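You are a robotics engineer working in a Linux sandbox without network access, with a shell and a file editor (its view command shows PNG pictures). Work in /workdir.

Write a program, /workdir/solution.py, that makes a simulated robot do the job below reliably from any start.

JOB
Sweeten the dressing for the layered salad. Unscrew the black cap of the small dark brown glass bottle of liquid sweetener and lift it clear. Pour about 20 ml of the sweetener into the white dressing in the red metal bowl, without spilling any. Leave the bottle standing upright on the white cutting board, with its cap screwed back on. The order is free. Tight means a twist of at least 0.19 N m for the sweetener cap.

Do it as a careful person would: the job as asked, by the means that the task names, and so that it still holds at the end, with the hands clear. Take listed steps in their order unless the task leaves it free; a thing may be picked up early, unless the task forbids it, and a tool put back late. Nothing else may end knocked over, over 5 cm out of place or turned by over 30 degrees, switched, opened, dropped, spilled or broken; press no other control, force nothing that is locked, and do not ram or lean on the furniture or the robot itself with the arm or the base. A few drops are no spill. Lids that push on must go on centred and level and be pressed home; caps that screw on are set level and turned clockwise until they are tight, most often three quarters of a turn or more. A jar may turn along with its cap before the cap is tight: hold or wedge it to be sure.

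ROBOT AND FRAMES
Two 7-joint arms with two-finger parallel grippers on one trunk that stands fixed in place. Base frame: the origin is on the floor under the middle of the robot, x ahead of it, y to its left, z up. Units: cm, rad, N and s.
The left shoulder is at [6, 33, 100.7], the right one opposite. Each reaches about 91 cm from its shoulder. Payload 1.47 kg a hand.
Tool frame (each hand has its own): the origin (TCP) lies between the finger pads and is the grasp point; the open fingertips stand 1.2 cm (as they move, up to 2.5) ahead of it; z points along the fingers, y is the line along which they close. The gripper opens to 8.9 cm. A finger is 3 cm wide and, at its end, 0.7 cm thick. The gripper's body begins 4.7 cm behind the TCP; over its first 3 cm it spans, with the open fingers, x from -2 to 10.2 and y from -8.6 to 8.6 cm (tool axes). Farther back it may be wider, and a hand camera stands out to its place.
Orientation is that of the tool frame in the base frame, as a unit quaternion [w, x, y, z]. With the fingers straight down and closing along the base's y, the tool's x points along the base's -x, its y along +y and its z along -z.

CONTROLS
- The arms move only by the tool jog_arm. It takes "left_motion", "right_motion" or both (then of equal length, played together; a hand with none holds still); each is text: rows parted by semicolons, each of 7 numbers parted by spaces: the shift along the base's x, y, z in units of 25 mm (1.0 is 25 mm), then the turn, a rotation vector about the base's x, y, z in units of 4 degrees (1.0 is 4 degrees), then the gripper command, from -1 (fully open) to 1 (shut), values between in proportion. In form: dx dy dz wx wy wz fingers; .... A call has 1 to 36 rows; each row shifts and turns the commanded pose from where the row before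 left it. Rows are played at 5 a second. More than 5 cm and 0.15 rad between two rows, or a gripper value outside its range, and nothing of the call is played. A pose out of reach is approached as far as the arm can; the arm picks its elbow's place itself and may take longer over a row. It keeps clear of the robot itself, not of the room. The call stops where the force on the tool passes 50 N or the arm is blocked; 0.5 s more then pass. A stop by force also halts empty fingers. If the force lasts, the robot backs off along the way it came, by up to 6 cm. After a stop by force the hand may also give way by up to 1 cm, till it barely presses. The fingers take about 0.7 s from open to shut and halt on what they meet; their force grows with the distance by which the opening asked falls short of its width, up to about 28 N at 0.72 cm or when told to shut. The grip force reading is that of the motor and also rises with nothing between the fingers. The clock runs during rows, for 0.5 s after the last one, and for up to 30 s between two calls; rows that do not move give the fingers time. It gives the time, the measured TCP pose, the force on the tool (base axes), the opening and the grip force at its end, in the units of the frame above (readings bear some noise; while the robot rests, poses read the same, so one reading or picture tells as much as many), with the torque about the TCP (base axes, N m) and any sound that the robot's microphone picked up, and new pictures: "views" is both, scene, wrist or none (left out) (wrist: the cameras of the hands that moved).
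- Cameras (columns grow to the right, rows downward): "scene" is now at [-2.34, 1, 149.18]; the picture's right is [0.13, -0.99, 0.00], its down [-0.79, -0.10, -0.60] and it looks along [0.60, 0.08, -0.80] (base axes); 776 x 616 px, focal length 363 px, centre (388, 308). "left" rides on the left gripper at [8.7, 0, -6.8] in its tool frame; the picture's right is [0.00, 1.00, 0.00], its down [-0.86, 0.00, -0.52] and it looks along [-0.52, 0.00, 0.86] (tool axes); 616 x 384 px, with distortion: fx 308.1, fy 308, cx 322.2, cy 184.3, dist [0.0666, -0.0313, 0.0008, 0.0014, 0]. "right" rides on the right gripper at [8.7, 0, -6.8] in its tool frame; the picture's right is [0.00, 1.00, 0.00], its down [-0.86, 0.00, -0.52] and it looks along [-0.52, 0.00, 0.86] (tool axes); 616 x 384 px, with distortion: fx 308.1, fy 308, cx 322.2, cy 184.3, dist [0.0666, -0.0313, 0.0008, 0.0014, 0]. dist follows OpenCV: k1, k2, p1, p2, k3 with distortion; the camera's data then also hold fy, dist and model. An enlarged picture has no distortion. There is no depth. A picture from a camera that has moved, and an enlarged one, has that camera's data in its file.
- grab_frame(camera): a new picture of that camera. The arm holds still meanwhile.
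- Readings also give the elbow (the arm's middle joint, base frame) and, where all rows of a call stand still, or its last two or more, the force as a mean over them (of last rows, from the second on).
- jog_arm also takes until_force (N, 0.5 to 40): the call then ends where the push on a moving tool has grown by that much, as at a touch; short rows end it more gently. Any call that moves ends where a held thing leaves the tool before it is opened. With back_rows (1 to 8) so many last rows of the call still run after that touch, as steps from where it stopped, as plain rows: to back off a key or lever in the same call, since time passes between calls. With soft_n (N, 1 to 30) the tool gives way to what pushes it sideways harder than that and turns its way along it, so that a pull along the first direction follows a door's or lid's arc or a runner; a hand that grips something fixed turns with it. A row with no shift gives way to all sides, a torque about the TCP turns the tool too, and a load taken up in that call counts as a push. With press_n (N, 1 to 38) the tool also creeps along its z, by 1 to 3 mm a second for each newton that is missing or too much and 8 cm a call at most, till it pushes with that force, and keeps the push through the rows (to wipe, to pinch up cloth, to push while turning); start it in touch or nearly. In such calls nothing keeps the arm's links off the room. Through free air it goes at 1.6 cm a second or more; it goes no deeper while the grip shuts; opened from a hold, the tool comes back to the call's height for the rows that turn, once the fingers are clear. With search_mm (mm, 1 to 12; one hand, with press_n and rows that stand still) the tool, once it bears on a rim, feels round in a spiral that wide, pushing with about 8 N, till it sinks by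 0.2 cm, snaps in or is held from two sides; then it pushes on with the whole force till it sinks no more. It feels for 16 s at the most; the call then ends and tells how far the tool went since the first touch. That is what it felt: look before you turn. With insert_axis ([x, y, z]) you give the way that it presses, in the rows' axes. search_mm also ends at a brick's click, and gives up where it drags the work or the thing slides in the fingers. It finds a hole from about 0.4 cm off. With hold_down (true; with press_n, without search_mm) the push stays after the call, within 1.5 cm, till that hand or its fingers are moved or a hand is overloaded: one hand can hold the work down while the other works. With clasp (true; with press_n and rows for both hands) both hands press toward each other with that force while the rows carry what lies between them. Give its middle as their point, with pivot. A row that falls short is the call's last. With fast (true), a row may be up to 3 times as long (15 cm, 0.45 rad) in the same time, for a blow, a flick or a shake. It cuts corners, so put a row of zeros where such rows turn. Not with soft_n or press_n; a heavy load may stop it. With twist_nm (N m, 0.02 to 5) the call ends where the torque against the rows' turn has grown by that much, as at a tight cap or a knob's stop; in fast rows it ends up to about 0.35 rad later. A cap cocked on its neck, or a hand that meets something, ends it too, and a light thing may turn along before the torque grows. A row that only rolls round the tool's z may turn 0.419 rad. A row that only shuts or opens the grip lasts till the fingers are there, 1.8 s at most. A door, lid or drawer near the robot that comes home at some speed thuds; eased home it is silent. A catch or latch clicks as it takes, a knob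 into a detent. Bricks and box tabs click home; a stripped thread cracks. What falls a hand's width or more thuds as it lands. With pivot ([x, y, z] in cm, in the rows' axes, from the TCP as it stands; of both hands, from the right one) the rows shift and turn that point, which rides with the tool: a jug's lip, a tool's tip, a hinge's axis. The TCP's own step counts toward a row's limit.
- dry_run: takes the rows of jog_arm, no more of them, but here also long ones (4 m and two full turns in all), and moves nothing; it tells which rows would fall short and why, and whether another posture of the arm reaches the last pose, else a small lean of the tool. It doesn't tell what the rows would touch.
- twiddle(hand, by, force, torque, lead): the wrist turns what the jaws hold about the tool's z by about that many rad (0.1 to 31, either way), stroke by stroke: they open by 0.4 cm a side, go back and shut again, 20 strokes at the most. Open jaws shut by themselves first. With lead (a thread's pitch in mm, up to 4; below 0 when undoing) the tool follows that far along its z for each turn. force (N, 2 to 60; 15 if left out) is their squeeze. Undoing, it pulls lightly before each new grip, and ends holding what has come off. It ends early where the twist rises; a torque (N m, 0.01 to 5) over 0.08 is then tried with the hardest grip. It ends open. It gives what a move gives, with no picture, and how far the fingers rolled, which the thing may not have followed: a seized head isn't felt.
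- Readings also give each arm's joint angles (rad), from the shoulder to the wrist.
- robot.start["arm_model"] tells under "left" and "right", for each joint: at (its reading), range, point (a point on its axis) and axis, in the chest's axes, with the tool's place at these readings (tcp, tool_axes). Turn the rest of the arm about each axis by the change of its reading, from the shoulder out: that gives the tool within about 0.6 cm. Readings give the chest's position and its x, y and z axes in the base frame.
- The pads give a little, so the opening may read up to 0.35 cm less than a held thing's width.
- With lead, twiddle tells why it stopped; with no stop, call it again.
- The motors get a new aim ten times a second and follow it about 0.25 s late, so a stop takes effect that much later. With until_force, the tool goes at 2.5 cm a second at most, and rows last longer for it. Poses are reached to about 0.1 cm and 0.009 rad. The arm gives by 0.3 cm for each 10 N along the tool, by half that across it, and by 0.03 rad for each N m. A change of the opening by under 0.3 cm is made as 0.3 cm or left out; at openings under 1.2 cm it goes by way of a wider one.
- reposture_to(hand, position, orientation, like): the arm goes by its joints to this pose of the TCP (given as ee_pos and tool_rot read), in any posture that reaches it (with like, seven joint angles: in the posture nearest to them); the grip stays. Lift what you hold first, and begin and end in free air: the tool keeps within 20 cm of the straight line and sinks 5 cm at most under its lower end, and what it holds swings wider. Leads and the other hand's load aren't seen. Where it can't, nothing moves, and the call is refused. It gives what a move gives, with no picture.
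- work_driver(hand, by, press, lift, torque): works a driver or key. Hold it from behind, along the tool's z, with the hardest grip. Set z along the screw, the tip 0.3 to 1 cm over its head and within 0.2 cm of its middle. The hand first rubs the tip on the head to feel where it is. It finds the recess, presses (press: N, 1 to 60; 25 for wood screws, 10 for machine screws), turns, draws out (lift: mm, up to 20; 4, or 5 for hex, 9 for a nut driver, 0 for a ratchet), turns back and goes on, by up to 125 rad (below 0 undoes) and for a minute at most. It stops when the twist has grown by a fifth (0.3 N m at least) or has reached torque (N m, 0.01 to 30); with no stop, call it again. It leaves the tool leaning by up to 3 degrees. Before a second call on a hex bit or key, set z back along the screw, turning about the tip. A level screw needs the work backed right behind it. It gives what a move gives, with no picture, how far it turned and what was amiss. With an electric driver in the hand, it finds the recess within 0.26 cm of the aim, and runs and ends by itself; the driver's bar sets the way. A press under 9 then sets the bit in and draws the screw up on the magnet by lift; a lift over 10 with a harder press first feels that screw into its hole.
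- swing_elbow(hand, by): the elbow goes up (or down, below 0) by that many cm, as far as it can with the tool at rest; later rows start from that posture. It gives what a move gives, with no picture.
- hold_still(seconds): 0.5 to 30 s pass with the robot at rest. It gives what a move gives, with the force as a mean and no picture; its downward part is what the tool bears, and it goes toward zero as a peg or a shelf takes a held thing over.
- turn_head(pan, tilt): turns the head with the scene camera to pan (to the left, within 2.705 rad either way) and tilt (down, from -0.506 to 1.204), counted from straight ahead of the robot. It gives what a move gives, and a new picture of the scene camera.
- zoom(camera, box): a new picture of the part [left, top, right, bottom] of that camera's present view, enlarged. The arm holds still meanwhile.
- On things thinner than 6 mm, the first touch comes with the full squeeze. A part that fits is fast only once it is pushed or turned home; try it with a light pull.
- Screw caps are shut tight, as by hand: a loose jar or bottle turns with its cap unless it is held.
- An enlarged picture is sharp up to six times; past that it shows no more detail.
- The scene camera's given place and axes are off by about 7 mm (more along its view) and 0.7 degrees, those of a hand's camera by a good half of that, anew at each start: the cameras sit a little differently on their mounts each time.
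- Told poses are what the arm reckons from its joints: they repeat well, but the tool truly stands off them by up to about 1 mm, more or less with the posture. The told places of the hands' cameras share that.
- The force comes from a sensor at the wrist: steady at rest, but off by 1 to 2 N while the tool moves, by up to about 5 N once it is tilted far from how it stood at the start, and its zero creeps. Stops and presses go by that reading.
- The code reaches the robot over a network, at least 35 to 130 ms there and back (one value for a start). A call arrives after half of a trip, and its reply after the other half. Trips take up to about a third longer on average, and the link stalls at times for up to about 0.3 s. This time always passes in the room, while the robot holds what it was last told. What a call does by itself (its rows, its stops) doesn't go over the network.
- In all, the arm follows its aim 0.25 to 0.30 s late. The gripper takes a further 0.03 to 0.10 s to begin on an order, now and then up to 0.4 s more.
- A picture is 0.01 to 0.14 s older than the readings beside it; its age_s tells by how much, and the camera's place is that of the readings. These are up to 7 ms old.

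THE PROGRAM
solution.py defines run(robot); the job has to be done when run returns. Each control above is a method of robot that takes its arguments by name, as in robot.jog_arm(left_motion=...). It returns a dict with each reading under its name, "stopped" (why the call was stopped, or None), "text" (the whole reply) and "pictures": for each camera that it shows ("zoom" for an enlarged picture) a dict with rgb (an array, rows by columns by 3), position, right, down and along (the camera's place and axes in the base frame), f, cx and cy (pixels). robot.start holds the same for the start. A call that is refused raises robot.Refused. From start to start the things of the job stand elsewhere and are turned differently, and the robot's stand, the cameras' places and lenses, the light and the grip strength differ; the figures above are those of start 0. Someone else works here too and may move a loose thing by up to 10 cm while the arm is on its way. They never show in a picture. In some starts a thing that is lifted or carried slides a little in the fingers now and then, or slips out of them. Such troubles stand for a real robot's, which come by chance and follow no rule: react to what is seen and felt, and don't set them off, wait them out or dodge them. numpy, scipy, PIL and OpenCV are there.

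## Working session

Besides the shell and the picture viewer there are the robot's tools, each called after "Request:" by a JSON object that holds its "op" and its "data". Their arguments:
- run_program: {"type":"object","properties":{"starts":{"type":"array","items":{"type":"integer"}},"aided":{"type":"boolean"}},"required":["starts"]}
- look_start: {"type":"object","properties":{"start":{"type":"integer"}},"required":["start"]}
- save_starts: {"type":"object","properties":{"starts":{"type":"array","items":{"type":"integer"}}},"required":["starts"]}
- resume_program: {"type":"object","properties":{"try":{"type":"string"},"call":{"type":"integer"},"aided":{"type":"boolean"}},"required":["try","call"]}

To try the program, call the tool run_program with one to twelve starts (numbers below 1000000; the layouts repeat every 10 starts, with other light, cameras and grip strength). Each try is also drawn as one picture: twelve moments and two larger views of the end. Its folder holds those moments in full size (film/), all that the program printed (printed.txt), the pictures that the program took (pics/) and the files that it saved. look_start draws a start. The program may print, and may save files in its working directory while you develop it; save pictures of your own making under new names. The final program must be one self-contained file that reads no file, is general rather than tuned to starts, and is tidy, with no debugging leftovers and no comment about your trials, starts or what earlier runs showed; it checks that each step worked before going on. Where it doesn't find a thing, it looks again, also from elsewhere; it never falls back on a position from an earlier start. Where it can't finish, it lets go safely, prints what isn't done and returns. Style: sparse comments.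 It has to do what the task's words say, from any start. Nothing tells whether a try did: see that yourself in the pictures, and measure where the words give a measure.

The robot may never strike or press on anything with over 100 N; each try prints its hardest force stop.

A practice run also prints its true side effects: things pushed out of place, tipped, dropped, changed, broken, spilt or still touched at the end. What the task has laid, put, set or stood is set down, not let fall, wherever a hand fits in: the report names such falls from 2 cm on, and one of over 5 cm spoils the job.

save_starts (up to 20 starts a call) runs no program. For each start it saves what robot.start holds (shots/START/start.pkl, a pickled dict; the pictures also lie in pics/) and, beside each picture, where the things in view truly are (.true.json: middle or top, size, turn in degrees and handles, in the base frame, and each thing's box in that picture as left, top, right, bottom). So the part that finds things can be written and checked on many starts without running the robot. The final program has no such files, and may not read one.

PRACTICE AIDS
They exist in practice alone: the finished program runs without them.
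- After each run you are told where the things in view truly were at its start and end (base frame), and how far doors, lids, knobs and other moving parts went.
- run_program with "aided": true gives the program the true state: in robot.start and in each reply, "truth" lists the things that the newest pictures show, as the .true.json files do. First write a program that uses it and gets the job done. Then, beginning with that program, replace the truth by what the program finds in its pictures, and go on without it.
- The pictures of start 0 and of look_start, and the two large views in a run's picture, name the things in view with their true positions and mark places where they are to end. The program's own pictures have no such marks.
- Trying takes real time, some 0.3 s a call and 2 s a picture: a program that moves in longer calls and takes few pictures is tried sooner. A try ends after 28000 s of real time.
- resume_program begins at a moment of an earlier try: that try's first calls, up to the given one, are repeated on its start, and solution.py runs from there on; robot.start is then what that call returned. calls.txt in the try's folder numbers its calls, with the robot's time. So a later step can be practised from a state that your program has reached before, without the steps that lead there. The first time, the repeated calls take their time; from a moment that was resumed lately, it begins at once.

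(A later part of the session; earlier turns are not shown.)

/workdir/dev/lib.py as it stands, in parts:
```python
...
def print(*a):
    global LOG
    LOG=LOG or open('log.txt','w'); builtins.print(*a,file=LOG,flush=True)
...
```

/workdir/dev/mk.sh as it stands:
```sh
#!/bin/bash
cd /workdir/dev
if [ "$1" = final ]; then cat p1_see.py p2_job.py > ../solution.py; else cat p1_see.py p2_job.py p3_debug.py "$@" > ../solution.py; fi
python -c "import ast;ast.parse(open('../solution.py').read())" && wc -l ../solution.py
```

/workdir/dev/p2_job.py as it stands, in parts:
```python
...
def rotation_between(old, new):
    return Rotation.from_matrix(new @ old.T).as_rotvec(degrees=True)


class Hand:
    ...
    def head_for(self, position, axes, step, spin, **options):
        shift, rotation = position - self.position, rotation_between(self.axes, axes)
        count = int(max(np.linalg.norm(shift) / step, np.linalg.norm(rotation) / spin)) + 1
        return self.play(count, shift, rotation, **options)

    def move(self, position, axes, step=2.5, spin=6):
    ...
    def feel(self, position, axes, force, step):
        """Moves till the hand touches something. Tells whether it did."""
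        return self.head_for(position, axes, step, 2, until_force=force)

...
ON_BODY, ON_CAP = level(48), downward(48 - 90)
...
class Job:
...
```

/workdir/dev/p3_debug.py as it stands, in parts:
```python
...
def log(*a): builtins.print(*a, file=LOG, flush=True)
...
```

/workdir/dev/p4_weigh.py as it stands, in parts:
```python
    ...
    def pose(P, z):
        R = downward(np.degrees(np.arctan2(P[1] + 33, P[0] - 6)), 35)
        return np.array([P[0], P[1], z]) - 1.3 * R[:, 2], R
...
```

Request:
{"op": "run_program", "data": {"starts": [10,11,13,18,19,28,29,16], "aided": true}}

```text
start 10: the program ran to its end; ended at 378 s after 223 calls; force stops 0; side effects: none; picture: runs/020_start10/film.png
truly, at the start (base frame, cm): sweetener bottle middle [53.0, -2.0, 96.5], turned 0.0 degrees; steel bowl middle [64.7, -19.8, 95.8], turned 10.0 degrees; cutting board middle [46.1, 23.4, 91.9], turned 12.0 degrees; sweetener cap middle [53.0, -2.0, 99.1], turned 0.0 degrees; lettuce scrap middle [43.5, 37.0, 92.5], turned 25.0 degrees; lettuce scrap middle [50.2, 37.0, 92.5], turned 110.0 degrees; lettuce scrap middle [57.7, 30.3, 91.5], turned 30.0 degrees; lettuce scrap middle [57.0, 32.0, 91.5], turned 100.0 degrees
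truly, at the end (base frame, cm): sweetener bottle middle [70.9, -61.8, 98.3], turned -85.0 degrees; steel bowl middle [64.7, -19.8, 95.8], turned 10.0 degrees; cutting board middle [46.1, 23.4, 91.9], turned 12.0 degrees; sweetener cap middle [70.9, -61.8, 100.9], turned 10.0 degrees; kitchen scale middle [72.0, -61.0, 92.3], turned -90.0 degrees; kitchen scale tare button middle [63.4, -66.5, 93.3], slid to -0.0 (shut 0.0, open 0.2); measuring jug middle [93.0, -65.0, 98.6], turned 100.0 degrees; cheese bowl middle [79.5, -41.5, 94.4], turned 0.0 degrees; serving spoon middle [75.0, -79.0, 92.5], turned 4.0 degrees; pea bowl middle [64.5, -39.0, 94.4], turned 0.0 degrees; whisk middle [76.0, -87.0, 94.1], turned -5.0 degrees; ramekin middle [94.0, -44.0, 93.7], turned 0.0 degrees; cherry tomato middle [85.0, -30.0, 92.8], turned 50.0 degrees; sponge middle [66.0, -98.0, 93.0]; towel drawer middle [53.0, -57.5, 75.4], slid to 0.0 (shut 0.0, open 38.0)
truly, parts that move: measure drawer slides from 0 (shut) to 380 (open) mm: 0 at the start, 0 to 0 on the way, 0 at the end; kitchen scale tare button slides from 0 (shut) to 2 (open) mm: -0 at the start, -0 to -0 on the way, -0 at the end; towel drawer slides from 0 (shut) to 380 (open) mm: 0 at the start, 0 to 0 on the way, 0 at the end; timer dial turns from 0 (shut) to 355 (open) degrees: 0 at the start, 0 to 0 on the way, 0 at the end; cutlery drawer slides from 0 (shut) to 380 (open) mm: 0 at the start, 0 to 0 on the way, 0 at the end; salt spout turns from 0 (shut) to 55 (open) degrees: 0 at the start, 0 to 0 on the way, 0 at the end

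start 11: the program ran to its end; ended at 379 s after 249 calls; force stops 0; side effects: none; picture: runs/020_start11/film.png
truly, at the start (base frame, cm): sweetener bottle middle [53.0, 3.0, 96.5], turned 0.0 degrees; steel bowl middle [66.2, -13.0, 95.8], turned 7.0 degrees; cutting board middle [46.1, 28.4, 91.9], turned 12.0 degrees; sweetener cap middle [53.0, 3.0, 99.1], turned 0.0 degrees; lettuce scrap middle [43.5, 42.0, 92.5], turned 25.0 degrees; lettuce scrap middle [50.2, 42.0, 92.5], turned 110.0 degrees; lettuce scrap middle [57.7, 35.3, 91.5], turned 30.0 degrees; lettuce scrap middle [57.0, 37.0, 91.5], turned 100.0 degrees; jar lid middle [69.5, 11.0, 92.2], turned 0.0 degrees; pea bowl middle [64.5, -34.0, 94.4], turned 0.0 degrees
truly, at the end (base frame, cm): sweetener bottle middle [71.1, -56.6, 98.3], turned -79.0 degrees; steel bowl middle [66.2, -13.0, 95.8], turned 7.0 degrees; cutting board middle [46.1, 28.4, 91.9], turned 12.0 degrees; sweetener cap middle [71.1, -56.6, 100.9], turned 12.0 degrees; kitchen scale middle [72.0, -56.0, 92.3], turned -90.0 degrees; kitchen scale tare button middle [63.4, -61.5, 93.3], slid to -0.0 (shut 0.0, open 0.2); measuring jug middle [93.0, -60.0, 98.6], turned 100.0 degrees; serving spoon middle [75.0, -74.0, 92.5], turned 4.0 degrees; cheese bowl middle [79.5, -36.5, 94.4], turned 0.0 degrees; pea bowl middle [64.5, -34.0, 94.4], turned 0.0 degrees; whisk middle [76.0, -82.0, 94.1], turned -5.0 degrees; ramekin middle [94.0, -39.0, 93.7], turned 0.0 degrees; lettuce scrap middle [57.0, 37.0, 91.5], turned 100.0 degrees; cherry tomato middle [85.0, -25.0, 92.8], turned 50.0 degrees; lettuce scrap middle [57.7, 35.3, 91.5], turned 30.0 degrees; sponge middle [66.0, -93.0, 93.0]
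truly, parts that move: measure drawer slides from 0 (shut) to 380 (open) mm: 0 at the start, 0 to 0 on the way, 0 at the end; towel drawer slides from 0 (shut) to 380 (open) mm: 0 at the start, 0 to 0 on the way, 0 at the end; kitchen scale tare button slides from 0 (shut) to 2 (open) mm: -0 at the start, -0 to -0 on the way, -0 at the end; timer dial turns from 0 (shut) to 355 (open) degrees: 0 at the start, 0 to 0 on the way, 0 at the end; cutlery drawer slides from 0 (shut) to 380 (open) mm: 0 at the start, 0 to 0 on the way, 0 at the end; salt spout turns from 0 (shut) to 55 (open) degrees: 0 at the start, 0 to 0 on the way, 0 at the end

start 13: the program ran to its end; ended at 367 s after 225 calls; force stops 0; side effects: none; picture: runs/020_start13/film.png
truly, at the start (base frame, cm): sweetener bottle middle [48.0, 3.0, 96.5], turned 0.0 degrees; steel bowl middle [54.1, -12.2, 95.8], turned 91.0 degrees; cutting board middle [41.1, 28.4, 91.9], turned 12.0 degrees; sweetener cap middle [48.0, 3.0, 99.1], turned 0.0 degrees; lettuce scrap middle [38.5, 42.0, 92.5], turned 25.0 degrees; lettuce scrap middle [52.7, 35.3, 91.5], turned 30.0 degrees; lettuce scrap middle [45.2, 42.0, 92.5], turned 110.0 degrees; lettuce scrap middle [52.0, 37.0, 91.5], turned 100.0 degrees; jar lid middle [64.5, 11.0, 92.2], turned 0.0 degrees
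truly, at the end (base frame, cm): sweetener bottle middle [66.2, -56.6, 98.3], turned -86.0 degrees; steel bowl middle [54.1, -12.2, 95.8], turned 91.0 degrees; cutting board middle [41.1, 28.4, 91.9], turned 12.0 degrees; sweetener cap middle [66.2, -56.6, 100.9], turned 11.0 degrees; kitchen scale middle [67.0, -56.0, 92.3], turned -90.0 degrees; kitchen scale tare button middle [58.4, -61.5, 93.3], slid to -0.0 (shut 0.0, open 0.2); measuring jug middle [88.0, -60.0, 98.6], turned 100.0 degrees; serving spoon middle [70.0, -74.0, 92.5], turned 4.0 degrees; cheese bowl middle [74.5, -36.5, 94.4], turned 0.0 degrees; pea bowl middle [59.5, -34.0, 94.4], turned 0.0 degrees; whisk middle [71.0, -82.0, 94.1], turned -5.0 degrees; ramekin middle [89.0, -39.0, 93.7], turned 0.0 degrees; lettuce scrap middle [52.0, 37.0, 91.5], turned 100.0 degrees; lettuce scrap middle [52.7, 35.3, 91.5], turned 30.0 degrees; cherry tomato middle [80.0, -25.0, 92.8], turned 50.0 degrees; sponge middle [61.0, -93.0, 93.0]
truly, parts that move: measure drawer slides from 0 (shut) to 380 (open) mm: 0 at the start, 0 to 0 on the way, 0 at the end; kitchen scale tare button slides from 0 (shut) to 2 (open) mm: -0 at the start, -0 to -0 on the way, -0 at the end; towel drawer slides from 0 (shut) to 380 (open) mm: 0 at the start, 0 to 0 on the way, 0 at the end; timer dial turns from 0 (shut) to 355 (open) degrees: 0 at the start, 0 to 0 on the way, 0 at the end; cutlery drawer slides from 0 (shut) to 380 (open) mm: 0 at the start, 0 to 0 on the way, 0 at the end; salt spout turns from 0 (shut) to 55 (open) degrees: 0 at the start, 0 to 0 on the way, 0 at the end

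start 18: the program ran to its end; ended at 383 s after 249 calls; force stops 0; side effects: none; picture: runs/020_start18/film.png
truly, at the start (base frame, cm): sweetener bottle middle [53.0, 3.0, 96.5], turned 0.0 degrees; steel bowl middle [45.6, -19.1, 95.8], turned -92.0 degrees; cutting board middle [46.1, 28.4, 91.9], turned 12.0 degrees; sweetener cap middle [53.0, 3.0, 99.1], turned 0.0 degrees
truly, at the end (base frame, cm): sweetener bottle middle [71.0, -56.7, 98.3], turned -80.0 degrees; steel bowl middle [45.6, -19.1, 95.8], turned -92.0 degrees; cutting board middle [46.1, 28.4, 91.9], turned 12.0 degrees; sweetener cap middle [71.0, -56.7, 100.9], turned 16.0 degrees; kitchen scale middle [72.0, -56.0, 92.3], turned -90.0 degrees; kitchen scale tare button middle [63.4, -61.5, 93.3], slid to -0.0 (shut 0.0, open 0.2); measuring jug middle [93.0, -60.0, 98.6], turned 100.0 degrees; serving spoon middle [75.0, -74.0, 92.5], turned 4.0 degrees; cheese bowl middle [79.5, -36.5, 94.4], turned 0.0 degrees; pea bowl middle [64.5, -34.0, 94.4], turned 0.0 degrees; whisk middle [76.0, -82.0, 94.1], turned -5.0 degrees; ramekin middle [94.0, -39.0, 93.7], turned 0.0 degrees; lettuce scrap middle [57.0, 37.0, 91.5], turned 100.0 degrees; cherry tomato middle [85.0, -25.0, 92.8], turned 50.0 degrees; lettuce scrap middle [57.7, 35.3, 91.5], turned 30.0 degrees; sponge middle [66.0, -93.0, 93.0]
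truly, parts that move: measure drawer slides from 0 (shut) to 380 (open) mm: 0 at the start, 0 to 0 on the way, 0 at the end; kitchen scale tare button slides from 0 (shut) to 2 (open) mm: -0 at the start, -0 to -0 on the way, -0 at the end; towel drawer slides from 0 (shut) to 380 (open) mm: 0 at the start, 0 to 0 on the way, 0 at the end; cutlery drawer slides from 0 (shut) to 380 (open) mm: 0 at the start, 0 to 0 on the way, 0 at the end; salt spout turns from 0 (shut) to 55 (open) degrees: 0 at the start, 0 to 0 on the way, 0 at the end

start 19: the program ran to its end; ended at 374 s after 229 calls; force stops 0; side effects: none; picture: runs/020_start19/film.png
truly, at the start (base frame, cm): sweetener bottle middle [53.0, -2.0, 96.5], turned 0.0 degrees; steel bowl middle [57.0, -21.1, 95.8], turned 90.0 degrees; cutting board middle [46.1, 23.4, 91.9], turned 12.0 degrees; sweetener cap middle [53.0, -2.0, 99.1], turned 0.0 degrees
truly, at the end (base frame, cm): sweetener bottle middle [71.1, -61.5, 98.3], turned -80.0 degrees; steel bowl middle [57.0, -21.1, 95.8], turned 90.0 degrees; cutting board middle [46.1, 23.4, 91.9], turned 12.0 degrees; sweetener cap middle [71.1, -61.5, 100.9], turned 12.0 degrees; kitchen scale middle [72.0, -61.0, 92.3], turned -90.0 degrees; kitchen scale tare button middle [63.4, -66.5, 93.3], slid to -0.0 (shut 0.0, open 0.2); measuring jug middle [93.0, -65.0, 98.6], turned 100.0 degrees; serving spoon middle [75.0, -79.0, 92.5], turned 4.0 degrees; cheese bowl middle [79.5, -41.5, 94.4], turned 0.0 degrees; pea bowl middle [64.5, -39.0, 94.4], turned 0.0 degrees; whisk middle [76.0, -87.0, 94.1], turned -5.0 degrees; ramekin middle [94.0, -44.0, 93.7], turned 0.0 degrees; cherry tomato middle [85.0, -30.0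, 92.8], turned 50.0 degrees; lettuce scrap middle [57.0, 32.0, 91.5], turned 100.0 degrees; lettuce scrap middle [57.7, 30.3, 91.5], turned 30.0 degrees; sponge middle [66.0, -98.0, 93.0]
truly, parts that move: measure drawer slides from 0 (shut) to 380 (open) mm: 0 at the start, 0 to 0 on the way, 0 at the end; kitchen scale tare button slides from 0 (shut) to 2 (open) mm: -0 at the start, -0 to -0 on the way, -0 at the end; towel drawer slides from 0 (shut) to 380 (open) mm: 0 at the start, 0 to 0 on the way, 0 at the end; timer dial turns from 0 (shut) to 355 (open) degrees: 0 at the start, 0 to 0 on the way, 0 at the end; cutlery drawer slides from 0 (shut) to 380 (open) mm: 0 at the start, 0 to 0 on the way, 0 at the end; salt spout turns from 0 (shut) to 55 (open) degrees: 0 at the start, 0 to 0 on the way, 0 at the end

start 28: the program ran to its end; ended at 371 s after 225 calls; force stops 0; side effects: none; picture: runs/020_start28/film.png
truly, at the start (base frame, cm): sweetener bottle middle [53.0, 3.0, 96.5], turned 0.0 degrees; steel bowl middle [45.6, -19.1, 95.8], turned -92.0 degrees; cutting board middle [46.1, 28.4, 91.9], turned 12.0 degrees; sweetener cap middle [53.0, 3.0, 99.1], turned 0.0 degrees
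truly, at the end (base frame, cm): sweetener bottle middle [71.0, -56.6, 98.3], turned -80.0 degrees; steel bowl middle [45.6, -19.1, 95.8], turned -92.0 degrees; cutting board middle [46.1, 28.4, 91.9], turned 12.0 degrees; sweetener cap middle [71.0, -56.6, 100.9], turned 12.0 degrees; kitchen scale middle [72.0, -56.0, 92.3], turned -90.0 degrees; kitchen scale tare button middle [63.4, -61.5, 93.3], slid to -0.0 (shut 0.0, open 0.2); measuring jug middle [93.0, -60.0, 98.6], turned 100.0 degrees; serving spoon middle [75.0, -74.0, 92.5], turned 4.0 degrees; cheese bowl middle [79.5, -36.5, 94.4], turned 0.0 degrees; pea bowl middle [64.5, -34.0, 94.4], turned 0.0 degrees; whisk middle [76.0, -82.0, 94.1], turned -5.0 degrees; ramekin middle [94.0, -39.0, 93.7], turned 0.0 degrees; lettuce scrap middle [57.0, 37.0, 91.5], turned 100.0 degrees; cherry tomato middle [85.0, -25.0, 92.8], turned 50.0 degrees; lettuce scrap middle [57.7, 35.3, 91.5], turned 30.0 degrees; sponge middle [66.0, -93.0, 93.0]
truly, parts that move: measure drawer slides from 0 (shut) to 380 (open) mm: 0 at the start, 0 to 0 on the way, 0 at the end; kitchen scale tare button slides from 0 (shut) to 2 (open) mm: -0 at the start, -0 to -0 on the way, -0 at the end; towel drawer slides from 0 (shut) to 380 (open) mm: 0 at the start, 0 to 0 on the way, 0 at the end; cutlery drawer slides from 0 (shut) to 380 (open) mm: 0 at the start, 0 to 0 on the way, 0 at the end; salt spout turns from 0 (shut) to 55 (open) degrees: 0 at the start, 0 to 0 on the way, 0 at the end

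start 29: the program ran to its end; ended at 382 s after 221 calls; force stops 0; side effects: none; picture: runs/020_start29/film.png
truly, at the start (base frame, cm): sweetener bottle middle [53.0, -2.0, 96.5], turned 0.0 degrees; steel bowl middle [57.0, -21.1, 95.8], turned 90.0 degrees; cutting board middle [46.1, 23.4, 91.9], turned 12.0 degrees; sweetener cap middle [53.0, -2.0, 99.1], turned 0.0 degrees; lettuce scrap middle [43.5, 37.0, 92.5], turned 25.0 degrees; lettuce scrap middle [50.2, 37.0, 92.5], turned 110.0 degrees; lettuce scrap middle [57.7, 30.3, 91.5], turned 30.0 degrees; lettuce scrap middle [57.0, 32.0, 91.5], turned 100.0 degrees; jar lid middle [69.5, 6.0, 92.2], turned 0.0 degrees
truly, at the end (base frame, cm): sweetener bottle middle [71.0, -61.6, 98.3], turned -82.0 degrees; steel bowl middle [57.0, -21.1, 95.8], turned 90.0 degrees; cutting board middle [46.1, 23.4, 91.9], turned 12.0 degrees; sweetener cap middle [71.0, -61.6, 100.9], turned 16.0 degrees; kitchen scale middle [72.0, -61.0, 92.3], turned -90.0 degrees; kitchen scale tare button middle [63.4, -66.5, 93.3], slid to -0.0 (shut 0.0, open 0.2); measuring jug middle [93.0, -65.0, 98.6], turned 100.0 degrees; serving spoon middle [75.0, -79.0, 92.5], turned 4.0 degrees; cheese bowl middle [79.5, -41.5, 94.4], turned 0.0 degrees; pea bowl middle [64.5, -39.0, 94.4], turned 0.0 degrees; whisk middle [76.0, -87.0, 94.1], turned -5.0 degrees; ramekin middle [94.0, -44.0, 93.7], turned 0.0 degrees; cherry tomato middle [85.0, -30.0, 92.8], turned 50.0 degrees; lettuce scrap middle [57.0, 32.0, 91.5], turned 100.0 degrees; lettuce scrap middle [57.7, 30.3, 91.5], turned 30.0 degrees; sponge middle [66.0, -98.0, 93.0]
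truly, parts that move: measure drawer slides from 0 (shut) to 380 (open) mm: 0 at the start, 0 to 0 on the way, 0 at the end; kitchen scale tare button slides from 0 (shut) to 2 (open) mm: -0 at the start, -0 to -0 on the way, -0 at the end; towel drawer slides from 0 (shut) to 380 (open) mm: 0 at the start, 0 to 0 on the way, 0 at the end; timer dial turns from 0 (shut) to 355 (open) degrees: 0 at the start, 0 to 0 on the way, 0 at the end; cutlery drawer slides from 0 (shut) to 380 (open) mm: 0 at the start, 0 to 0 on the way, 0 at the end; salt spout turns from 0 (shut) to 55 (open) degrees: 0 at the start, 0 to 0 on the way, 0 at the end

start 16: the program ran to its end; ended at 393 s after 258 calls; force stops 0; side effects: none; picture: runs/020_start16/film.png
truly, at the start (base frame, cm): sweetener bottle middle [53.0, -2.0, 96.5], turned 0.0 degrees; steel bowl middle [61.0, -17.4, 95.8], turned -2.0 degrees; cutting board middle [46.1, 23.4, 91.9], turned 12.0 degrees; sweetener cap middle [53.0, -2.0, 99.1], turned 0.0 degrees
truly, at the end (base frame, cm): sweetener bottle middle [71.2, -61.6, 98.3], turned -80.0 degrees; steel bowl middle [61.0, -17.4, 95.8], turned -2.0 degrees; cutting board middle [46.1, 23.4, 91.9], turned 12.0 degrees; sweetener cap middle [71.2, -61.6, 100.9], turned 17.0 degrees; kitchen scale middle [72.0, -61.0, 92.3], turned -90.0 degrees; kitchen scale tare button middle [63.4, -66.5, 93.3], slid to -0.0 (shut 0.0, open 0.2); measuring jug middle [93.0, -65.0, 98.6], turned 100.0 degrees; serving spoon middle [75.0, -79.0, 92.5], turned 4.0 degrees; cheese bowl middle [79.5, -41.5, 94.4], turned 0.0 degrees; pea bowl middle [64.5, -39.0, 94.4], turned 0.0 degrees; whisk middle [76.0, -87.0, 94.1], turned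 -5.0 degrees; ramekin middle [94.0, -44.0, 93.7], turned 0.0 degrees; cherry tomato middle [85.0, -30.0, 92.8], turned 50.0 degrees; lettuce scrap middle [57.0, 32.0, 91.5], turned 100.0 degrees; lettuce scrap middle [57.7, 30.3, 91.5], turned 30.0 degrees; sponge middle [66.0, -98.0, 93.0]
truly, parts that move: measure drawer slides from 0 (shut) to 380 (open) mm: 0 at the start, 0 to 0 on the way, 0 at the end; kitchen scale tare button slides from 0 (shut) to 2 (open) mm: -0 at the start, -0 to -0 on the way, -0 at the end; towel drawer slides from 0 (shut) to 380 (open) mm: 0 at the start, 0 to 0 on the way, 0 at the end; timer dial turns from 0 (shut) to 355 (open) degrees: 0 at the start, 0 to 0 on the way, 0 at the end; cutlery drawer slides from 0 (shut) to 380 (open) mm: 0 at the start, 0 to 0 on the way, 0 at the end; salt spout turns from 0 (shut) to 55 (open) degrees: 0 at the start, 0 to 0 on the way, 0 at the end
```

```bash
cd /workdir; for i in 10 11 13 16 18 19 28 29; do f=runs/020_start$i/log.txt; echo "$i onset $(grep '^tilt_till' $f | awk '{print $5}') $(grep 'held at' $f) | rolled $(grep 'twiddle' $f | sed 's/ \[.*//' | awk '{printf "%s ",$NF}') | searches $(grep -c 'sank\|felt' $f) | collar $(grep '^take_collar' $f | awk '{printf "%s ",$5}') | tilt $(grep '^undo_slide' $f | awk '{printf "%s ",$NF}') | picks $(grep -c '^reach_for' $f) aims $(grep -c '^aim_at' $f) minbowl $(grep '^bowl_score' $f | awk '{print substr($5,1,4)}' | sort -n | head -1)"; done; cd dev; python tools.py 4 260 $(ls ../runs/020_start??/scale_?.png)
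```

```text
10 onset 81.2    held at tilt 87.44 | rolled -5.428 4.416 0.017  | searches 1 | collar 115.34 115.38  | tilt t0  | picks 1 aims 1 minbowl 0.88
11 onset 84.75    held at tilt 91.04 | rolled -5.428 4.416 0.017  | searches 0 | collar 115.41 115.57  | tilt t0  | picks 1 aims 1 minbowl 0.96
13 onset 81.66    held at tilt 87.72 | rolled -5.428 4.398 0.017  | searches 0 | collar 115.4 115.64  | tilt t0  | picks 1 aims 1 minbowl 0.83
16 onset 85.78    held at tilt 92.19 | rolled -5.428 4.433 0.017  | searches 1 | collar 115.43 115.47  | tilt t1  | picks 1 aims 1 minbowl 0.78
18 onset 84.63    held at tilt 90.85 | rolled -5.428 4.416 0.017  | searches 0 | collar 115.52 115.68  | tilt t3  | picks 1 aims 1 minbowl 0.57
19 onset 82.09    held at tilt 88.29 | rolled -5.428 4.381 0.017  | searches 0 | collar 115.53 115.71  | tilt t1  | picks 1 aims 1 minbowl 0.91
28 onset 81.62    held at tilt 88.08 | rolled -5.428 4.398 0.017  | searches 0 | collar 115.44 115.62  | tilt t1  | picks 1 aims 1 minbowl 0.63
29 onset 81.21    held at tilt 87.00 | rolled -5.428 4.416 0.017  | searches 1 | collar 115.5 115.59  | tilt t1  | picks 1 aims 1 minbowl 0.88
```

View /workdir/dev/m.png

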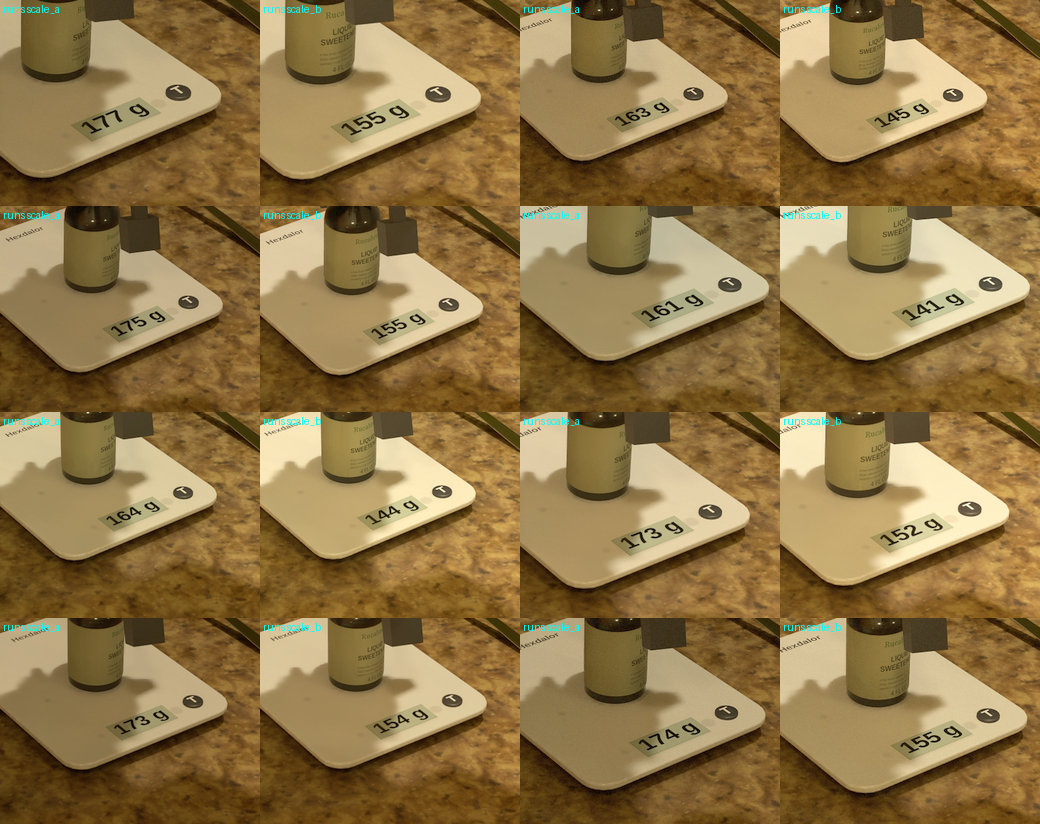

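```bash
cd /workdir/dev; cat > p5_faults.py <<'E'

# ---- makes the program's own checks fail once, to exercise the retry branches ----
COUNT = {}
def nth(key):
    COUNT[key] = COUNT.get(key, 0) + 1; return COUNT[key]
_find = Job.find
def find(self, name, spot, hand, lookouts):
    k = nth(name + hand.name)
    skip = {('bottle', 'left', 1): 11, ('cutting board', 'left', 1): 7, ('bowl', 'left', 1): 11, ('bowl', 'right', 1): 11, ('cutting board', 'left', 2): 15}.get((name, hand.name, k), 0)
    def blind(view):
        i = nth((name, hand.name, k)); pose = spot(view)
        if skip: log('   look', name, i, None if pose is None else pose[:2])
        return pose if i > skip else None
    return _find(self, name, blind, hand, lookouts)
Job.find = find
_close = Job.close_look
Job.close_look = lambda self, foot: None if nth('close') == 3 else _close(self, foot)
_holds = Hand.holds
Hand.holds = lambda self, w: False if self.name == 'right' and nth('rholds') == 1 else _holds(self, w)
_score = Job.bowl_score
def score(self):
    if nth('score') == 14: self.bowl = self.bowl + [3, 3, 0]
    return _score(self)
Job.bowl_score = score
_tighten = Job.tighten
Job.tighten = lambda self: _tighten(self) and nth('tighten') > 1
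_on = Job.on_board
Job.on_board = lambda self, foot, margin=0: False if margin and nth('on') == 1 else _on(self, foot, margin)
E
./mk.sh p5_faults.py
```

```text
774 ../solution.py
```

Request:
{"op": "run_program", "data": {"starts": [8,4], "aided": true}}

```text
start 8: the program ran to its end; ended at 444 s after 174 calls; force stops 0; side effects: none; picture: runs/021_start8/film.png
truly, at the start (base frame, cm): sweetener bottle middle [53.0, 3.0, 96.5], turned 0.0 degrees; steel bowl middle [45.6, -19.1, 95.8], turned -92.0 degrees; cutting board middle [46.1, 28.4, 91.9], turned 12.0 degrees; sweetener cap middle [53.0, 3.0, 99.1], turned 0.0 degrees
truly, at the end (base frame, cm): sweetener bottle middle [40.5, 19.3, 97.5], turned -2.0 degrees; steel bowl middle [45.6, -19.1, 95.8], turned -92.0 degrees; cutting board middle [46.1, 28.4, 91.9], turned 12.0 degrees; sweetener cap middle [38.1, 29.2, 93.8], turned -13.0 degrees; lettuce scrap middle [43.5, 42.0, 92.5], turned 25.0 degrees; lettuce scrap middle [50.2, 42.0, 92.5], turned 110.0 degrees; measure drawer middle [53.0, -2.5, 75.4], slid to 0.0 (shut 0.0, open 38.0); jar lid middle [69.5, 11.0, 92.2], turned 0.0 degrees; lettuce scrap middle [50.0, 51.5, 91.5], turned 20.0 degrees; lettuce scrap middle [44.9, 59.6, 91.5], turned 50.0 degrees; spoon middle [68.5, 2.5, 92.3], turned 4.0 degrees; onion bowl middle [56.9, 57.7, 94.7], turned 0.0 degrees; cutlery drawer middle [53.0, 47.5, 75.4], slid to 0.0 (shut 0.0, open 38.0)
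truly, parts that move: measure drawer slides from 0 (shut) to 380 (open) mm: 0 at the start, 0 to 0 on the way, 0 at the end; salt spout turns from 0 (shut) to 55 (open) degrees: 0 at the start, 0 to 0 on the way, 0 at the end; cutlery drawer slides from 0 (shut) to 380 (open) mm: 0 at the start, 0 to 0 on the way, 0 at the end; grinder head turns from 0 (shut) to 360 (open) degrees: -0 at the start, -0 to -0 on the way, -0 at the end
Not done: pouring the sweetener, as the bowl was not found
Not done: screwing the cap back on, as the left hand does not reach [ 42.   8. 126.]
Not done: standing the capped bottle on the board, as it is not capped

start 4: the program ran to its end; ended at 401 s after 160 calls; force stops 0; side effects: sweetener is still touched; sweetener/cap is still touched; picture: runs/021_start4/film.png
truly, at the start (base frame, cm): sweetener bottle middle [58.0, 3.0, 96.5], turned 0.0 degrees; steel bowl middle [68.2, -11.9, 95.8], turned 90.0 degrees; cutting board middle [51.1, 28.4, 91.9], turned 12.0 degrees; sweetener cap middle [58.0, 3.0, 99.1], turned 0.0 degrees
truly, at the end (base frame, cm): sweetener bottle middle [41.9, 8.1, 108.8], turned -3.0 degrees; steel bowl middle [68.2, -11.9, 95.8], turned 90.0 degrees; cutting board middle [51.1, 28.4, 91.9], turned 12.0 degrees; sweetener cap middle [29.1, 41.8, 116.9], turned 113.0 degrees; lettuce scrap middle [48.5, 42.0, 92.5], turned 25.0 degrees; jar lid middle [74.5, 11.0, 92.2], turned 0.0 degrees; measure drawer middle [58.0, -2.5, 75.4], slid to 0.0 (shut 0.0, open 38.0); lettuce scrap middle [62.7, 35.3, 91.5], turned 30.0 degrees; spoon middle [73.5, 2.5, 92.3], turned 4.0 degrees; lettuce scrap middle [55.2, 42.0, 92.5], turned 110.0 degrees; lettuce scrap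 middle [49.9, 59.6, 91.5], turned 50.0 degrees; lettuce scrap middle [55.0, 51.5, 91.5], turned 20.0 degrees
truly, parts that move: measure drawer slides from 0 (shut) to 380 (open) mm: 0 at the start, 0 to 0 on the way, 0 at the end; timer dial turns from 0 (shut) to 355 (open) degrees: 0 at the start, 0 to 0 on the way, 0 at the end
Not done: pouring the sweetener, as the bowl was not found
Not done: screwing the cap back on, as the left hand does not reach [ 42.   8. 125.]
Not done: standing the capped bottle on the board, as it is not capped
Not done: letting go, as the cutting board was not found
```

```bash
cd /workdir; cat runs/021_start8/log.txt | cut -c1-190; echo; grep "look \|stop\|reach" runs/021_start4/log.txt | cut -c1-150 | sed -n 30,90p
```

```text
   look cutting board 1 [45.81 28.64]
   look cutting board 2 [45.99 28.75]
   look cutting board 3 [45.66 28.41]
   look cutting board 4 [46.25 29.34]
   look cutting board 5 [45.79 28.42]
   look cutting board 6 [45.9  28.52]
   look cutting board 7 [45.65 28.36]
   look cutting board 8 [46.49 28.92]
find_board         n=11 t=20 -> [46.49 28.92 92.4 ] true [46.1, 28.4, 91.9]
   look bowl 1 [ 45.44 -18.64]
   look bowl 2 [ 45.6  -18.57]
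   look bowl 3 [ 45.32 -18.68]
   look bowl 4 None
   look bowl 5 [ 45.41 -18.67]
   look bowl 6 [ 45.57 -18.6 ]
   look bowl 7 [ 45.34 -18.65]
   look bowl 8 None
   look bowl 9 [ 45.43 -18.64]
   look bowl 10 [ 45.54 -18.65]
   look bowl 11 [ 45.33 -18.64]
   look bowl 12 [ 45.59 -18.53]
survey             n=25 t=42 -> None bowl [ 45.59 -18.53  91.4 ] true [45.6, -19.1, 95.8]
   look bottle 1 [52.18  3.2 ]
   look bottle 2 [52.3   3.16]
   look bottle 3 [52.05  3.24]
   look bottle 4 [52.61  3.28]
   look bottle 5 [52.18  3.21]
   look bottle 6 [52.29  3.18]
   look bottle 7 [52.05  3.24]
   look bottle 8 None
   look bottle 9 [52.18  3.21]
   look bottle 10 [52.29  3.16]
   look bottle 11 [52.04  3.24]
   look bottle 12 [52.6   3.28]
find_bottle        n=39 t=67 -> [52.6   3.28 91.9 ] true [53.0, 3.0, 96.5]
close_look         n=41 t=70 -> [53.39  3.02 91.4 ] true [53.0, 3.0, 96.5]
close_look         n=43 t=73 -> [53.28  3.07 91.4 ] true [53.0, 3.0, 96.5]
reach_for_cap      n=45 t=78 -> False | l [ 52.89   3.49 102.62] w6.00 [53.0, 3.0, 99.1] y0 t0 | r [ 29.02 -41.97 121.01] w8.88 [53.0, 3.0, 96.5] y0 t0
find_bottle        n=49 t=88 -> [52.18  3.22 91.9 ] true [53.0, 3.0, 96.5]
close_look         n=51 t=92 -> [53.4   3.02 91.4 ] true [53.0, 3.0, 96.5]
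close_look         n=53 t=94 -> [53.32  3.05 91.4 ] true [53.0, 3.0, 96.5]
close_look         n=56 t=98 -> [53.15  3.16 91.4 ] true [53.0, 3.0, 96.5]
reach_for_cap      n=56 t=98 -> True | l [ 52.97   3.43 102.69] w6.00 [53.0, 3.0, 99.1] y0 t0 | r [ 29.02 -41.97 121.01] w8.88 [53.0, 3.0, 96.5] y0 t0
pick               n=58 t=102 -> None | l [ 52.95   3.39 105.73] w2.76 [53.2, 3.2, 102.1] y0 t2 | r [ 29.02 -41.97 121.01] w8.88 [53.2, 3.1, 99.5] y0 t2
pass_to_right      n=68 t=125 -> False | l [ 41.61   8.39 115.19] w2.76 [41.9, 8.2, 111.6] y0 t2 | r [ 37.96 -13.92 116.07] w8.84 [41.8, 8.1, 109.0] y0 t2
pass_to_right      n=76 t=138 -> True | l [ 41.62   8.38 115.3 ] w4.48 [41.9, 8.2, 111.7] y0 t2 | r [ 41.68   7.88 107.5 ] w4.76 [41.9, 8.1, 109.1] y0 t2
   stop 80 take_collar jog_arm stopped in row 14 (left hand): the force on the tool changed by as muc  [41.89, 8.1, 116.91] [-0.2, -0.1, 0.1]
take_collar        n=84 t=153 -> 115.51 | l [ 41.83   8.11 115.5 ] w2.76 [41.9, 8.1, 111.6] y0 t1 | r [ 41.67   7.85 107.37] w4.76 [41.9, 8.1, 108.9] y0 t1
   stop 85 unscrew twiddle it has come off its thread and is still held -5.428 [41.83, 7.98, 116.33] [-0.3, 0.2, -0.3]
unscrew            n=89 t=186 -> None | l [ 41.93   8.12 125.54] w2.76 [41.9, 8.1, 121.6] y2 t1 | r [ 41.68   7.85 107.37] w4.76 [41.8, 8.0, 108.9] y-1 t1
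held_bottle        n=90 t=186 -> [ 41.45   7.56 104.17  -0.03   0.03   0.  ] | l [ 41.93   8.12 125.54] w2.76 [42.0, 8.2, 121.6] y2 t1 | r [ 41.68   7.85 107.37] w4.76 [41.8, 8.0, 108.9] y-1
   look bowl 1 [ 45.31 -18.77]
   look bowl 2 [ 45.46 -18.85]
   look bowl 3 [ 45.18 -18.81]
   look bowl 4 None
   look bowl 5 [ 45.42 -18.61]
   look bowl 6 [ 45.5  -18.62]
   look bowl 7 [ 45.29 -18.64]
   look bowl 8 None
   look bowl 9 [ 45.4  -18.67]
   look bowl 10 [ 45.53 -18.72]
   look bowl 11 [ 45.31 -18.68]
   look bowl 12 None
held_bottle        n=112 t=224 -> [ 41.44   7.52 104.17  -0.04   0.03   0.  ] | l [ 41.92   8.13 125.54] w2.76 [41.9, 8.2, 121.6] y2 t1 | r [ 41.68   7.82 107.48] w4.76 [41.9, 8.0, 109.1] y-
undo_slide         n=114 t=228 -> None | l [ 41.92   8.12 125.54] w2.76 [41.9, 8.1, 121.6] y2 t1 | r [ 41.62   7.97 107.58] w4.76 [41.8, 8.1, 109.2] y-1 t1
   stop 116 seat_cap jog_arm stopped in row 36 (left hand): the force on the tool changed by as muc  [41.89, 8.11, 116.9] [-0.1, -0.5, -0.3]
   stop 117 seat_cap jog_arm stopped in row 3 (left hand): it sank and bears again, or is held from  [41.52, 7.97, 115.82] [0.2, 0.2, 1.0]
   stop 121 take_collar jog_arm stopped in row 14 (left hand): the force on the tool changed by as muc  [41.87, 8.05, 116.94] [-0.4, -0.4, 0.9]
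take_collar        n=125 t=262 -> 115.54 | l [ 41.77   8.07 115.59] w2.76 [41.8, 8.1, 111.6] y1 t1 | r [ 41.7    7.98 107.13] w4.76 [41.8, 8.1, 108.7] y-2 t1
seat_cap           n=125 t=262 -> True | l [ 41.77   8.07 115.59] w2.76 [41.8, 8.1, 111.6] y1 t1 | r [ 41.7    7.98 107.13] w4.76 [41.8, 8.1, 108.7] y-2 t1
   stop 126 tighten twiddle the twist at the wrist rose to the torque asked for 4.398 [41.78, 8.06, 115.24] [-0.3, 0.1, -0.1]
   stop 131 tighten twiddle the twist at the wrist rose to the torque asked for 0.017 [41.87, 8.05, 115.29] [0.2, 0.4, -0.2]
tighten            n=135 t=335 -> True | l [ 41.83   8.12 115.3 ] w2.72 [41.8, 8.1, 111.3] y90 t1 | r [ 41.64   7.94 107.12] w4.72 [41.8, 8.1, 108.7] y-4 t1
   stop 136 unscrew twiddle it has come off its thread and is still held -5.428 [41.77, 8.02, 116.18] [0.2, 0.2, -0.3]
   look cutting board 1 [46.   28.99]
   look cutting board 2 [46.26 29.09]
   look cutting board 3 [45.79 28.37]
   look cutting board 4 None
   look cutting board 5 [45.89 29.02]
   look cutting board 6 [45.99 28.93]
   look cutting board 7 [45.67 28.59]
   look cutting board 8 [46.32 28.76]
   look cutting board 9 [45.88 28.98]
   look cutting board 10 [46.1  29.05]
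   look cutting board 11 [45.77 28.53]
   look cutting board 12 None
   look cutting board 13 [45.95 28.98]
   look cutting board 14 [46.18 29.01]
   look cutting board 15 [45.68 28.56]
   look cutting board 16 [45.53 28.59]
find_board         n=160 t=404 -> [45.53 28.59 92.4 ] true [46.1, 28.4, 91.9]
find_board         n=163 t=411 -> [45.99 29.01 92.4 ] true [46.1, 28.4, 91.9]
set_down           n=167 t=424 -> None | l [ 29.05  41.95 120.98] w5.04 [38.1, 29.2, 93.8] y-13 t90 | r [ 41.63   7.95 107.13] w4.72 [41.8, 8.1, 108.7] y-4 t1
find_board         n=168 t=425 -> [45.92 28.99 92.4 ] true [46.1, 28.4, 91.9]
   stop 171 let_go jog_arm stopped in row 12 (right hand): the force on the tool changed by as mu  [29.09, 41.96, 120.96] [0.1, 0.1, 0.3]

   look bottle 10 [57.33  2.84]
   look bottle 11 [57.97  2.92]
   look bottle 12 [57.71  3.05]
close_look         n=41 t=73 -> [58.49  2.82 91.4 ] true [58.0, 3.0, 96.5]
close_look         n=43 t=75 -> [58.44  3.   91.4 ] true [58.0, 3.0, 96.5]
reach_for_cap      n=45 t=80 -> False | l [ 58.14   3.32 102.71] w6.01 [58.0, 3.0, 99.1] y0 t0 | r [ 29.   -41.93 121.04] w8.89 [58.0, 3.0, 96.5] y0 t
close_look         n=51 t=94 -> [58.48  2.87 91.4 ] true [58.0, 3.0, 96.5]
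close_look         n=53 t=96 -> [58.42  2.98 91.4 ] true [58.0, 3.0, 96.5]
close_look         n=56 t=100 -> [58.33  3.07 91.4 ] true [58.0, 3.0, 96.5]
reach_for_cap      n=56 t=100 -> True | l [ 57.92   3.32 102.67] w6.01 [58.0, 3.0, 99.1] y0 t0 | r [ 29.   -41.94 121.04] w8.89 [58.0, 3.0, 96.5] y0 t
   stop 80 take_collar jog_arm stopped in row 15 (left hand): the force on the tool changed by as muc  [41.86, 8.08, 116.82] [0.1, -0.5, 0.5]
   stop 85 unscrew twiddle it has come off its thread and is still held -5.428 [41.86, 8.06, 116.17] [0.0, -0.3, 0.0]
   look bowl 1 [ 68.65 -11.97]
   look bowl 2 [ 68.29 -11.99]
   look bowl 3 [ 68.92 -11.95]
   look bowl 4 None
   look bowl 5 None
   look bowl 6 None
   look bowl 7 None
   look bowl 8 None
   look bowl 9 [ 68.68 -11.92]
   look bowl 10 [ 68.34 -11.92]
   look bowl 11 [ 68.97 -11.84]
   look bowl 12 None
   stop 117 seat_cap jog_arm stopped in row 7 (left hand): the force on the tool changed by as much  [41.86, 8.12, 115.8] [0.1, -0.3, 0.8]
   stop 121 take_collar jog_arm stopped in row 13 (left hand): the force on the tool changed by as muc  [41.85, 8.03, 116.99] [-0.3, -0.5, 0.1]
   stop 126 tighten twiddle the twist at the wrist rose to the torque asked for 4.398 [41.84, 8.02, 115.3] [0.1, 0.1, 0.1]
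   stop 131 tighten twiddle the twist at the wrist rose to the torque asked for 0.017 [41.81, 8.11, 115.31] [-0.1, -0.5, 0.1]
   stop 136 unscrew twiddle it has come off its thread and is still held -5.428 [41.79, 8.13, 116.19] [0.0, 0.1, 0.0]
   look cutting board 1 [51.08 28.85]
   look cutting board 2 [50.59 28.6 ]
   look cutting board 3 [51.37 28.62]
   look cutting board 4 None
   look cutting board 5 [50.68 28.78]
   look cutting board 6 [50.59 28.57]
   look cutting board 7 [51.17 28.57]
   look cutting board 8 [51.03 28.26]
   look cutting board 9 [50.79 28.79]
   look cutting board 10 [50.65 28.57]
   look cutting board 11 [51.36 28.57]
   look cutting board 12 None
   look cutting board 13 [50.79 28.82]
   look cutting board 14 [50.6  28.56]
   look cutting board 15 [51.24 28.59]
   look cutting board 16 None
```

View /workdir/runs/021_start8/film.png

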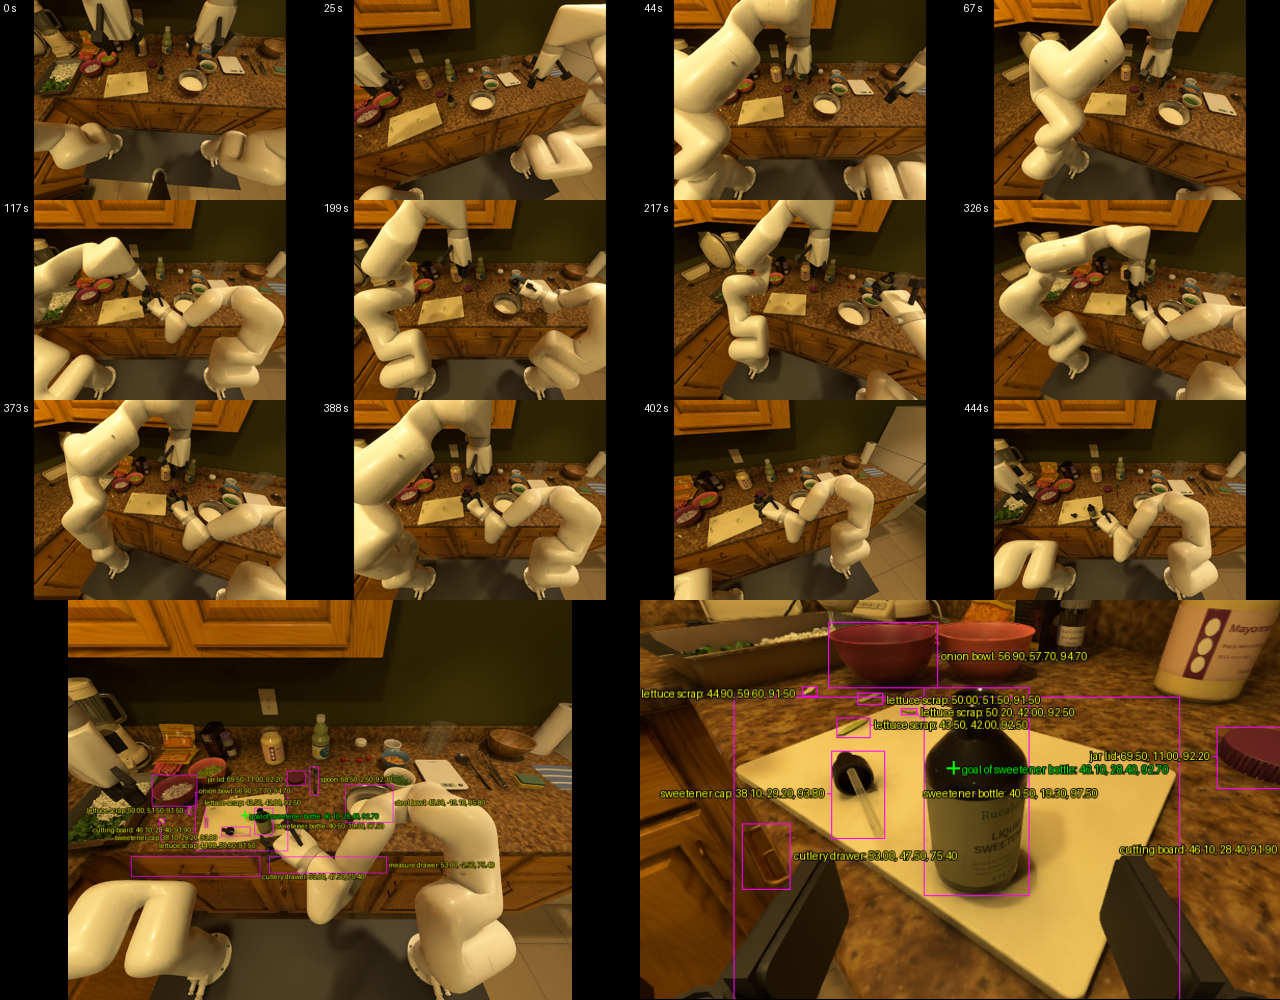

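```bash
cd /workdir; sed -n 84,90p runs/021_start8/calls.txt; sed -n 135,142p runs/021_start8/calls.txt; cat > dev/x1.py <<'E'

def run(robot):
    L=dict(robot.start); h=Hand(robot,L,'left'); h.opening=0
    print(np.round(L['arm_model']['left']['range'],2).tolist() if 'arm_model' in L else '')
    def show(t): print(t,h.position,L['left_joint angles'],np.round(rotation_between(ON_CAP,h.axes),1),L['left_elbow'])
    show('start')
    h.feel(h.position+2*Z,h.axes,6,.3); h.move(np.array([41.9,8.1,125.5]),h.axes,step=1); show('lifted')
    for i in range(3):
        h.head_for(h.position,ON_CAP,2.5,8); show('turned'); print(L['text'][:200].split('time_s')[0])
E
cd dev; cat p1_see.py p2_job.py x1.py > ../solution.py
```

```text
84 153.0 s jog_arm
85 170.7 s twiddle
86 172.8 s jog_arm
87 175.1 s jog_arm
88 179.4 s jog_arm
89 186.2 s jog_arm
90 186.4 s grab_frame
135 334.7 s jog_arm
136 352.3 s twiddle
137 354.4 s jog_arm
138 356.8 s jog_arm
139 360.9 s jog_arm
140 366.1 s jog_arm
141 367.0 s jog_arm
142 368.3 s turn_head
```

Request:
{"op": "resume_program", "data": {"try": "021_start8", "call": 136}}

```text
start 8: the program ran to its end; ended at 361 s after 5 calls; force stops 0; side effects: sweetener is still touched; sweetener/cap is still touched; picture: runs/022_start8/film.png
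truly, at the start (base frame, cm): sweetener bottle middle [53.0, 3.0, 96.5], turned 0.0 degrees; steel bowl middle [45.6, -19.1, 95.8], turned -92.0 degrees; cutting board middle [46.1, 28.4, 91.9], turned 12.0 degrees; sweetener cap middle [53.0, 3.0, 99.1], turned 0.0 degrees
truly, at the end (base frame, cm): sweetener bottle middle [41.8, 8.1, 108.7], turned -4.0 degrees; steel bowl middle [45.6, -19.1, 95.8], turned -92.0 degrees; cutting board middle [46.1, 28.4, 91.9], turned 12.0 degrees; sweetener cap middle [41.9, 8.2, 121.4], turned 91.0 degrees; jar lid middle [69.5, 11.0, 92.2], turned 0.0 degrees; spoon middle [68.5, 2.5, 92.3], turned 4.0 degrees; measure drawer middle [53.0, -2.5, 75.4], slid to 0.0 (shut 0.0, open 38.0); lettuce scrap middle [57.7, 35.3, 91.5], turned 30.0 degrees; lettuce scrap middle [57.0, 37.0, 91.5], turned 100.0 degrees; lettuce scrap middle [43.5, 42.0, 92.5], turned 25.0 degrees; lettuce scrap middle [50.2, 42.0, 92.5], turned 110.0 degrees
truly, parts that move: measure drawer slides from 0 (shut) to 380 (open) mm: 0 at the start, 0 to 0 on the way, 0 at the end; kitchen scale tare button slides from 0 (shut) to 2 (open) mm: -0 at the start, -0 to -0 on the way, -0 at the end
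[[-3.05, 3.05], [-2.02, 2.06], [-3.05, 3.05], [-0.05, 3.16], [-3.05, 3.05], [-1.66, 3.11], [-3.05, 3.05]]
start [ 41.76   8.01 116.18] [-1.45, 0.169, 2.185, 1.576, -0.14, 1.667, 2.271] [  0.2   0.2 -49.6] [10.49, 34.41, 130.12]
lifted [ 41.95   8.09 125.48] [-1.592, -0.183, 1.988, 1.065, 0.18, 1.998, 2.019] [  0.2   0.2 -49.6] [11.01, 25.69, 129.1]
turned [ 41.98   8.04 125.5 ] [-1.548, -0.216, 1.895, 1.058, 0.225, 2.007, 2.859] [0.2 0.2 0.1] [10.81, 25.01, 129.01]

turned [ 41.9    8.05 125.47] [-1.52, -0.195, 1.888, 1.077, 0.209, 1.993, 2.871] [-0.3  0.1  0.1] [10.59, 25.5, 129.09]

turned [ 41.92   8.08 125.48] [-1.515, -0.199, 1.887, 1.075, 0.199, 1.993, 2.871] [ 0.2 -0.3  0.1] [10.6, 25.39, 129.09]
```

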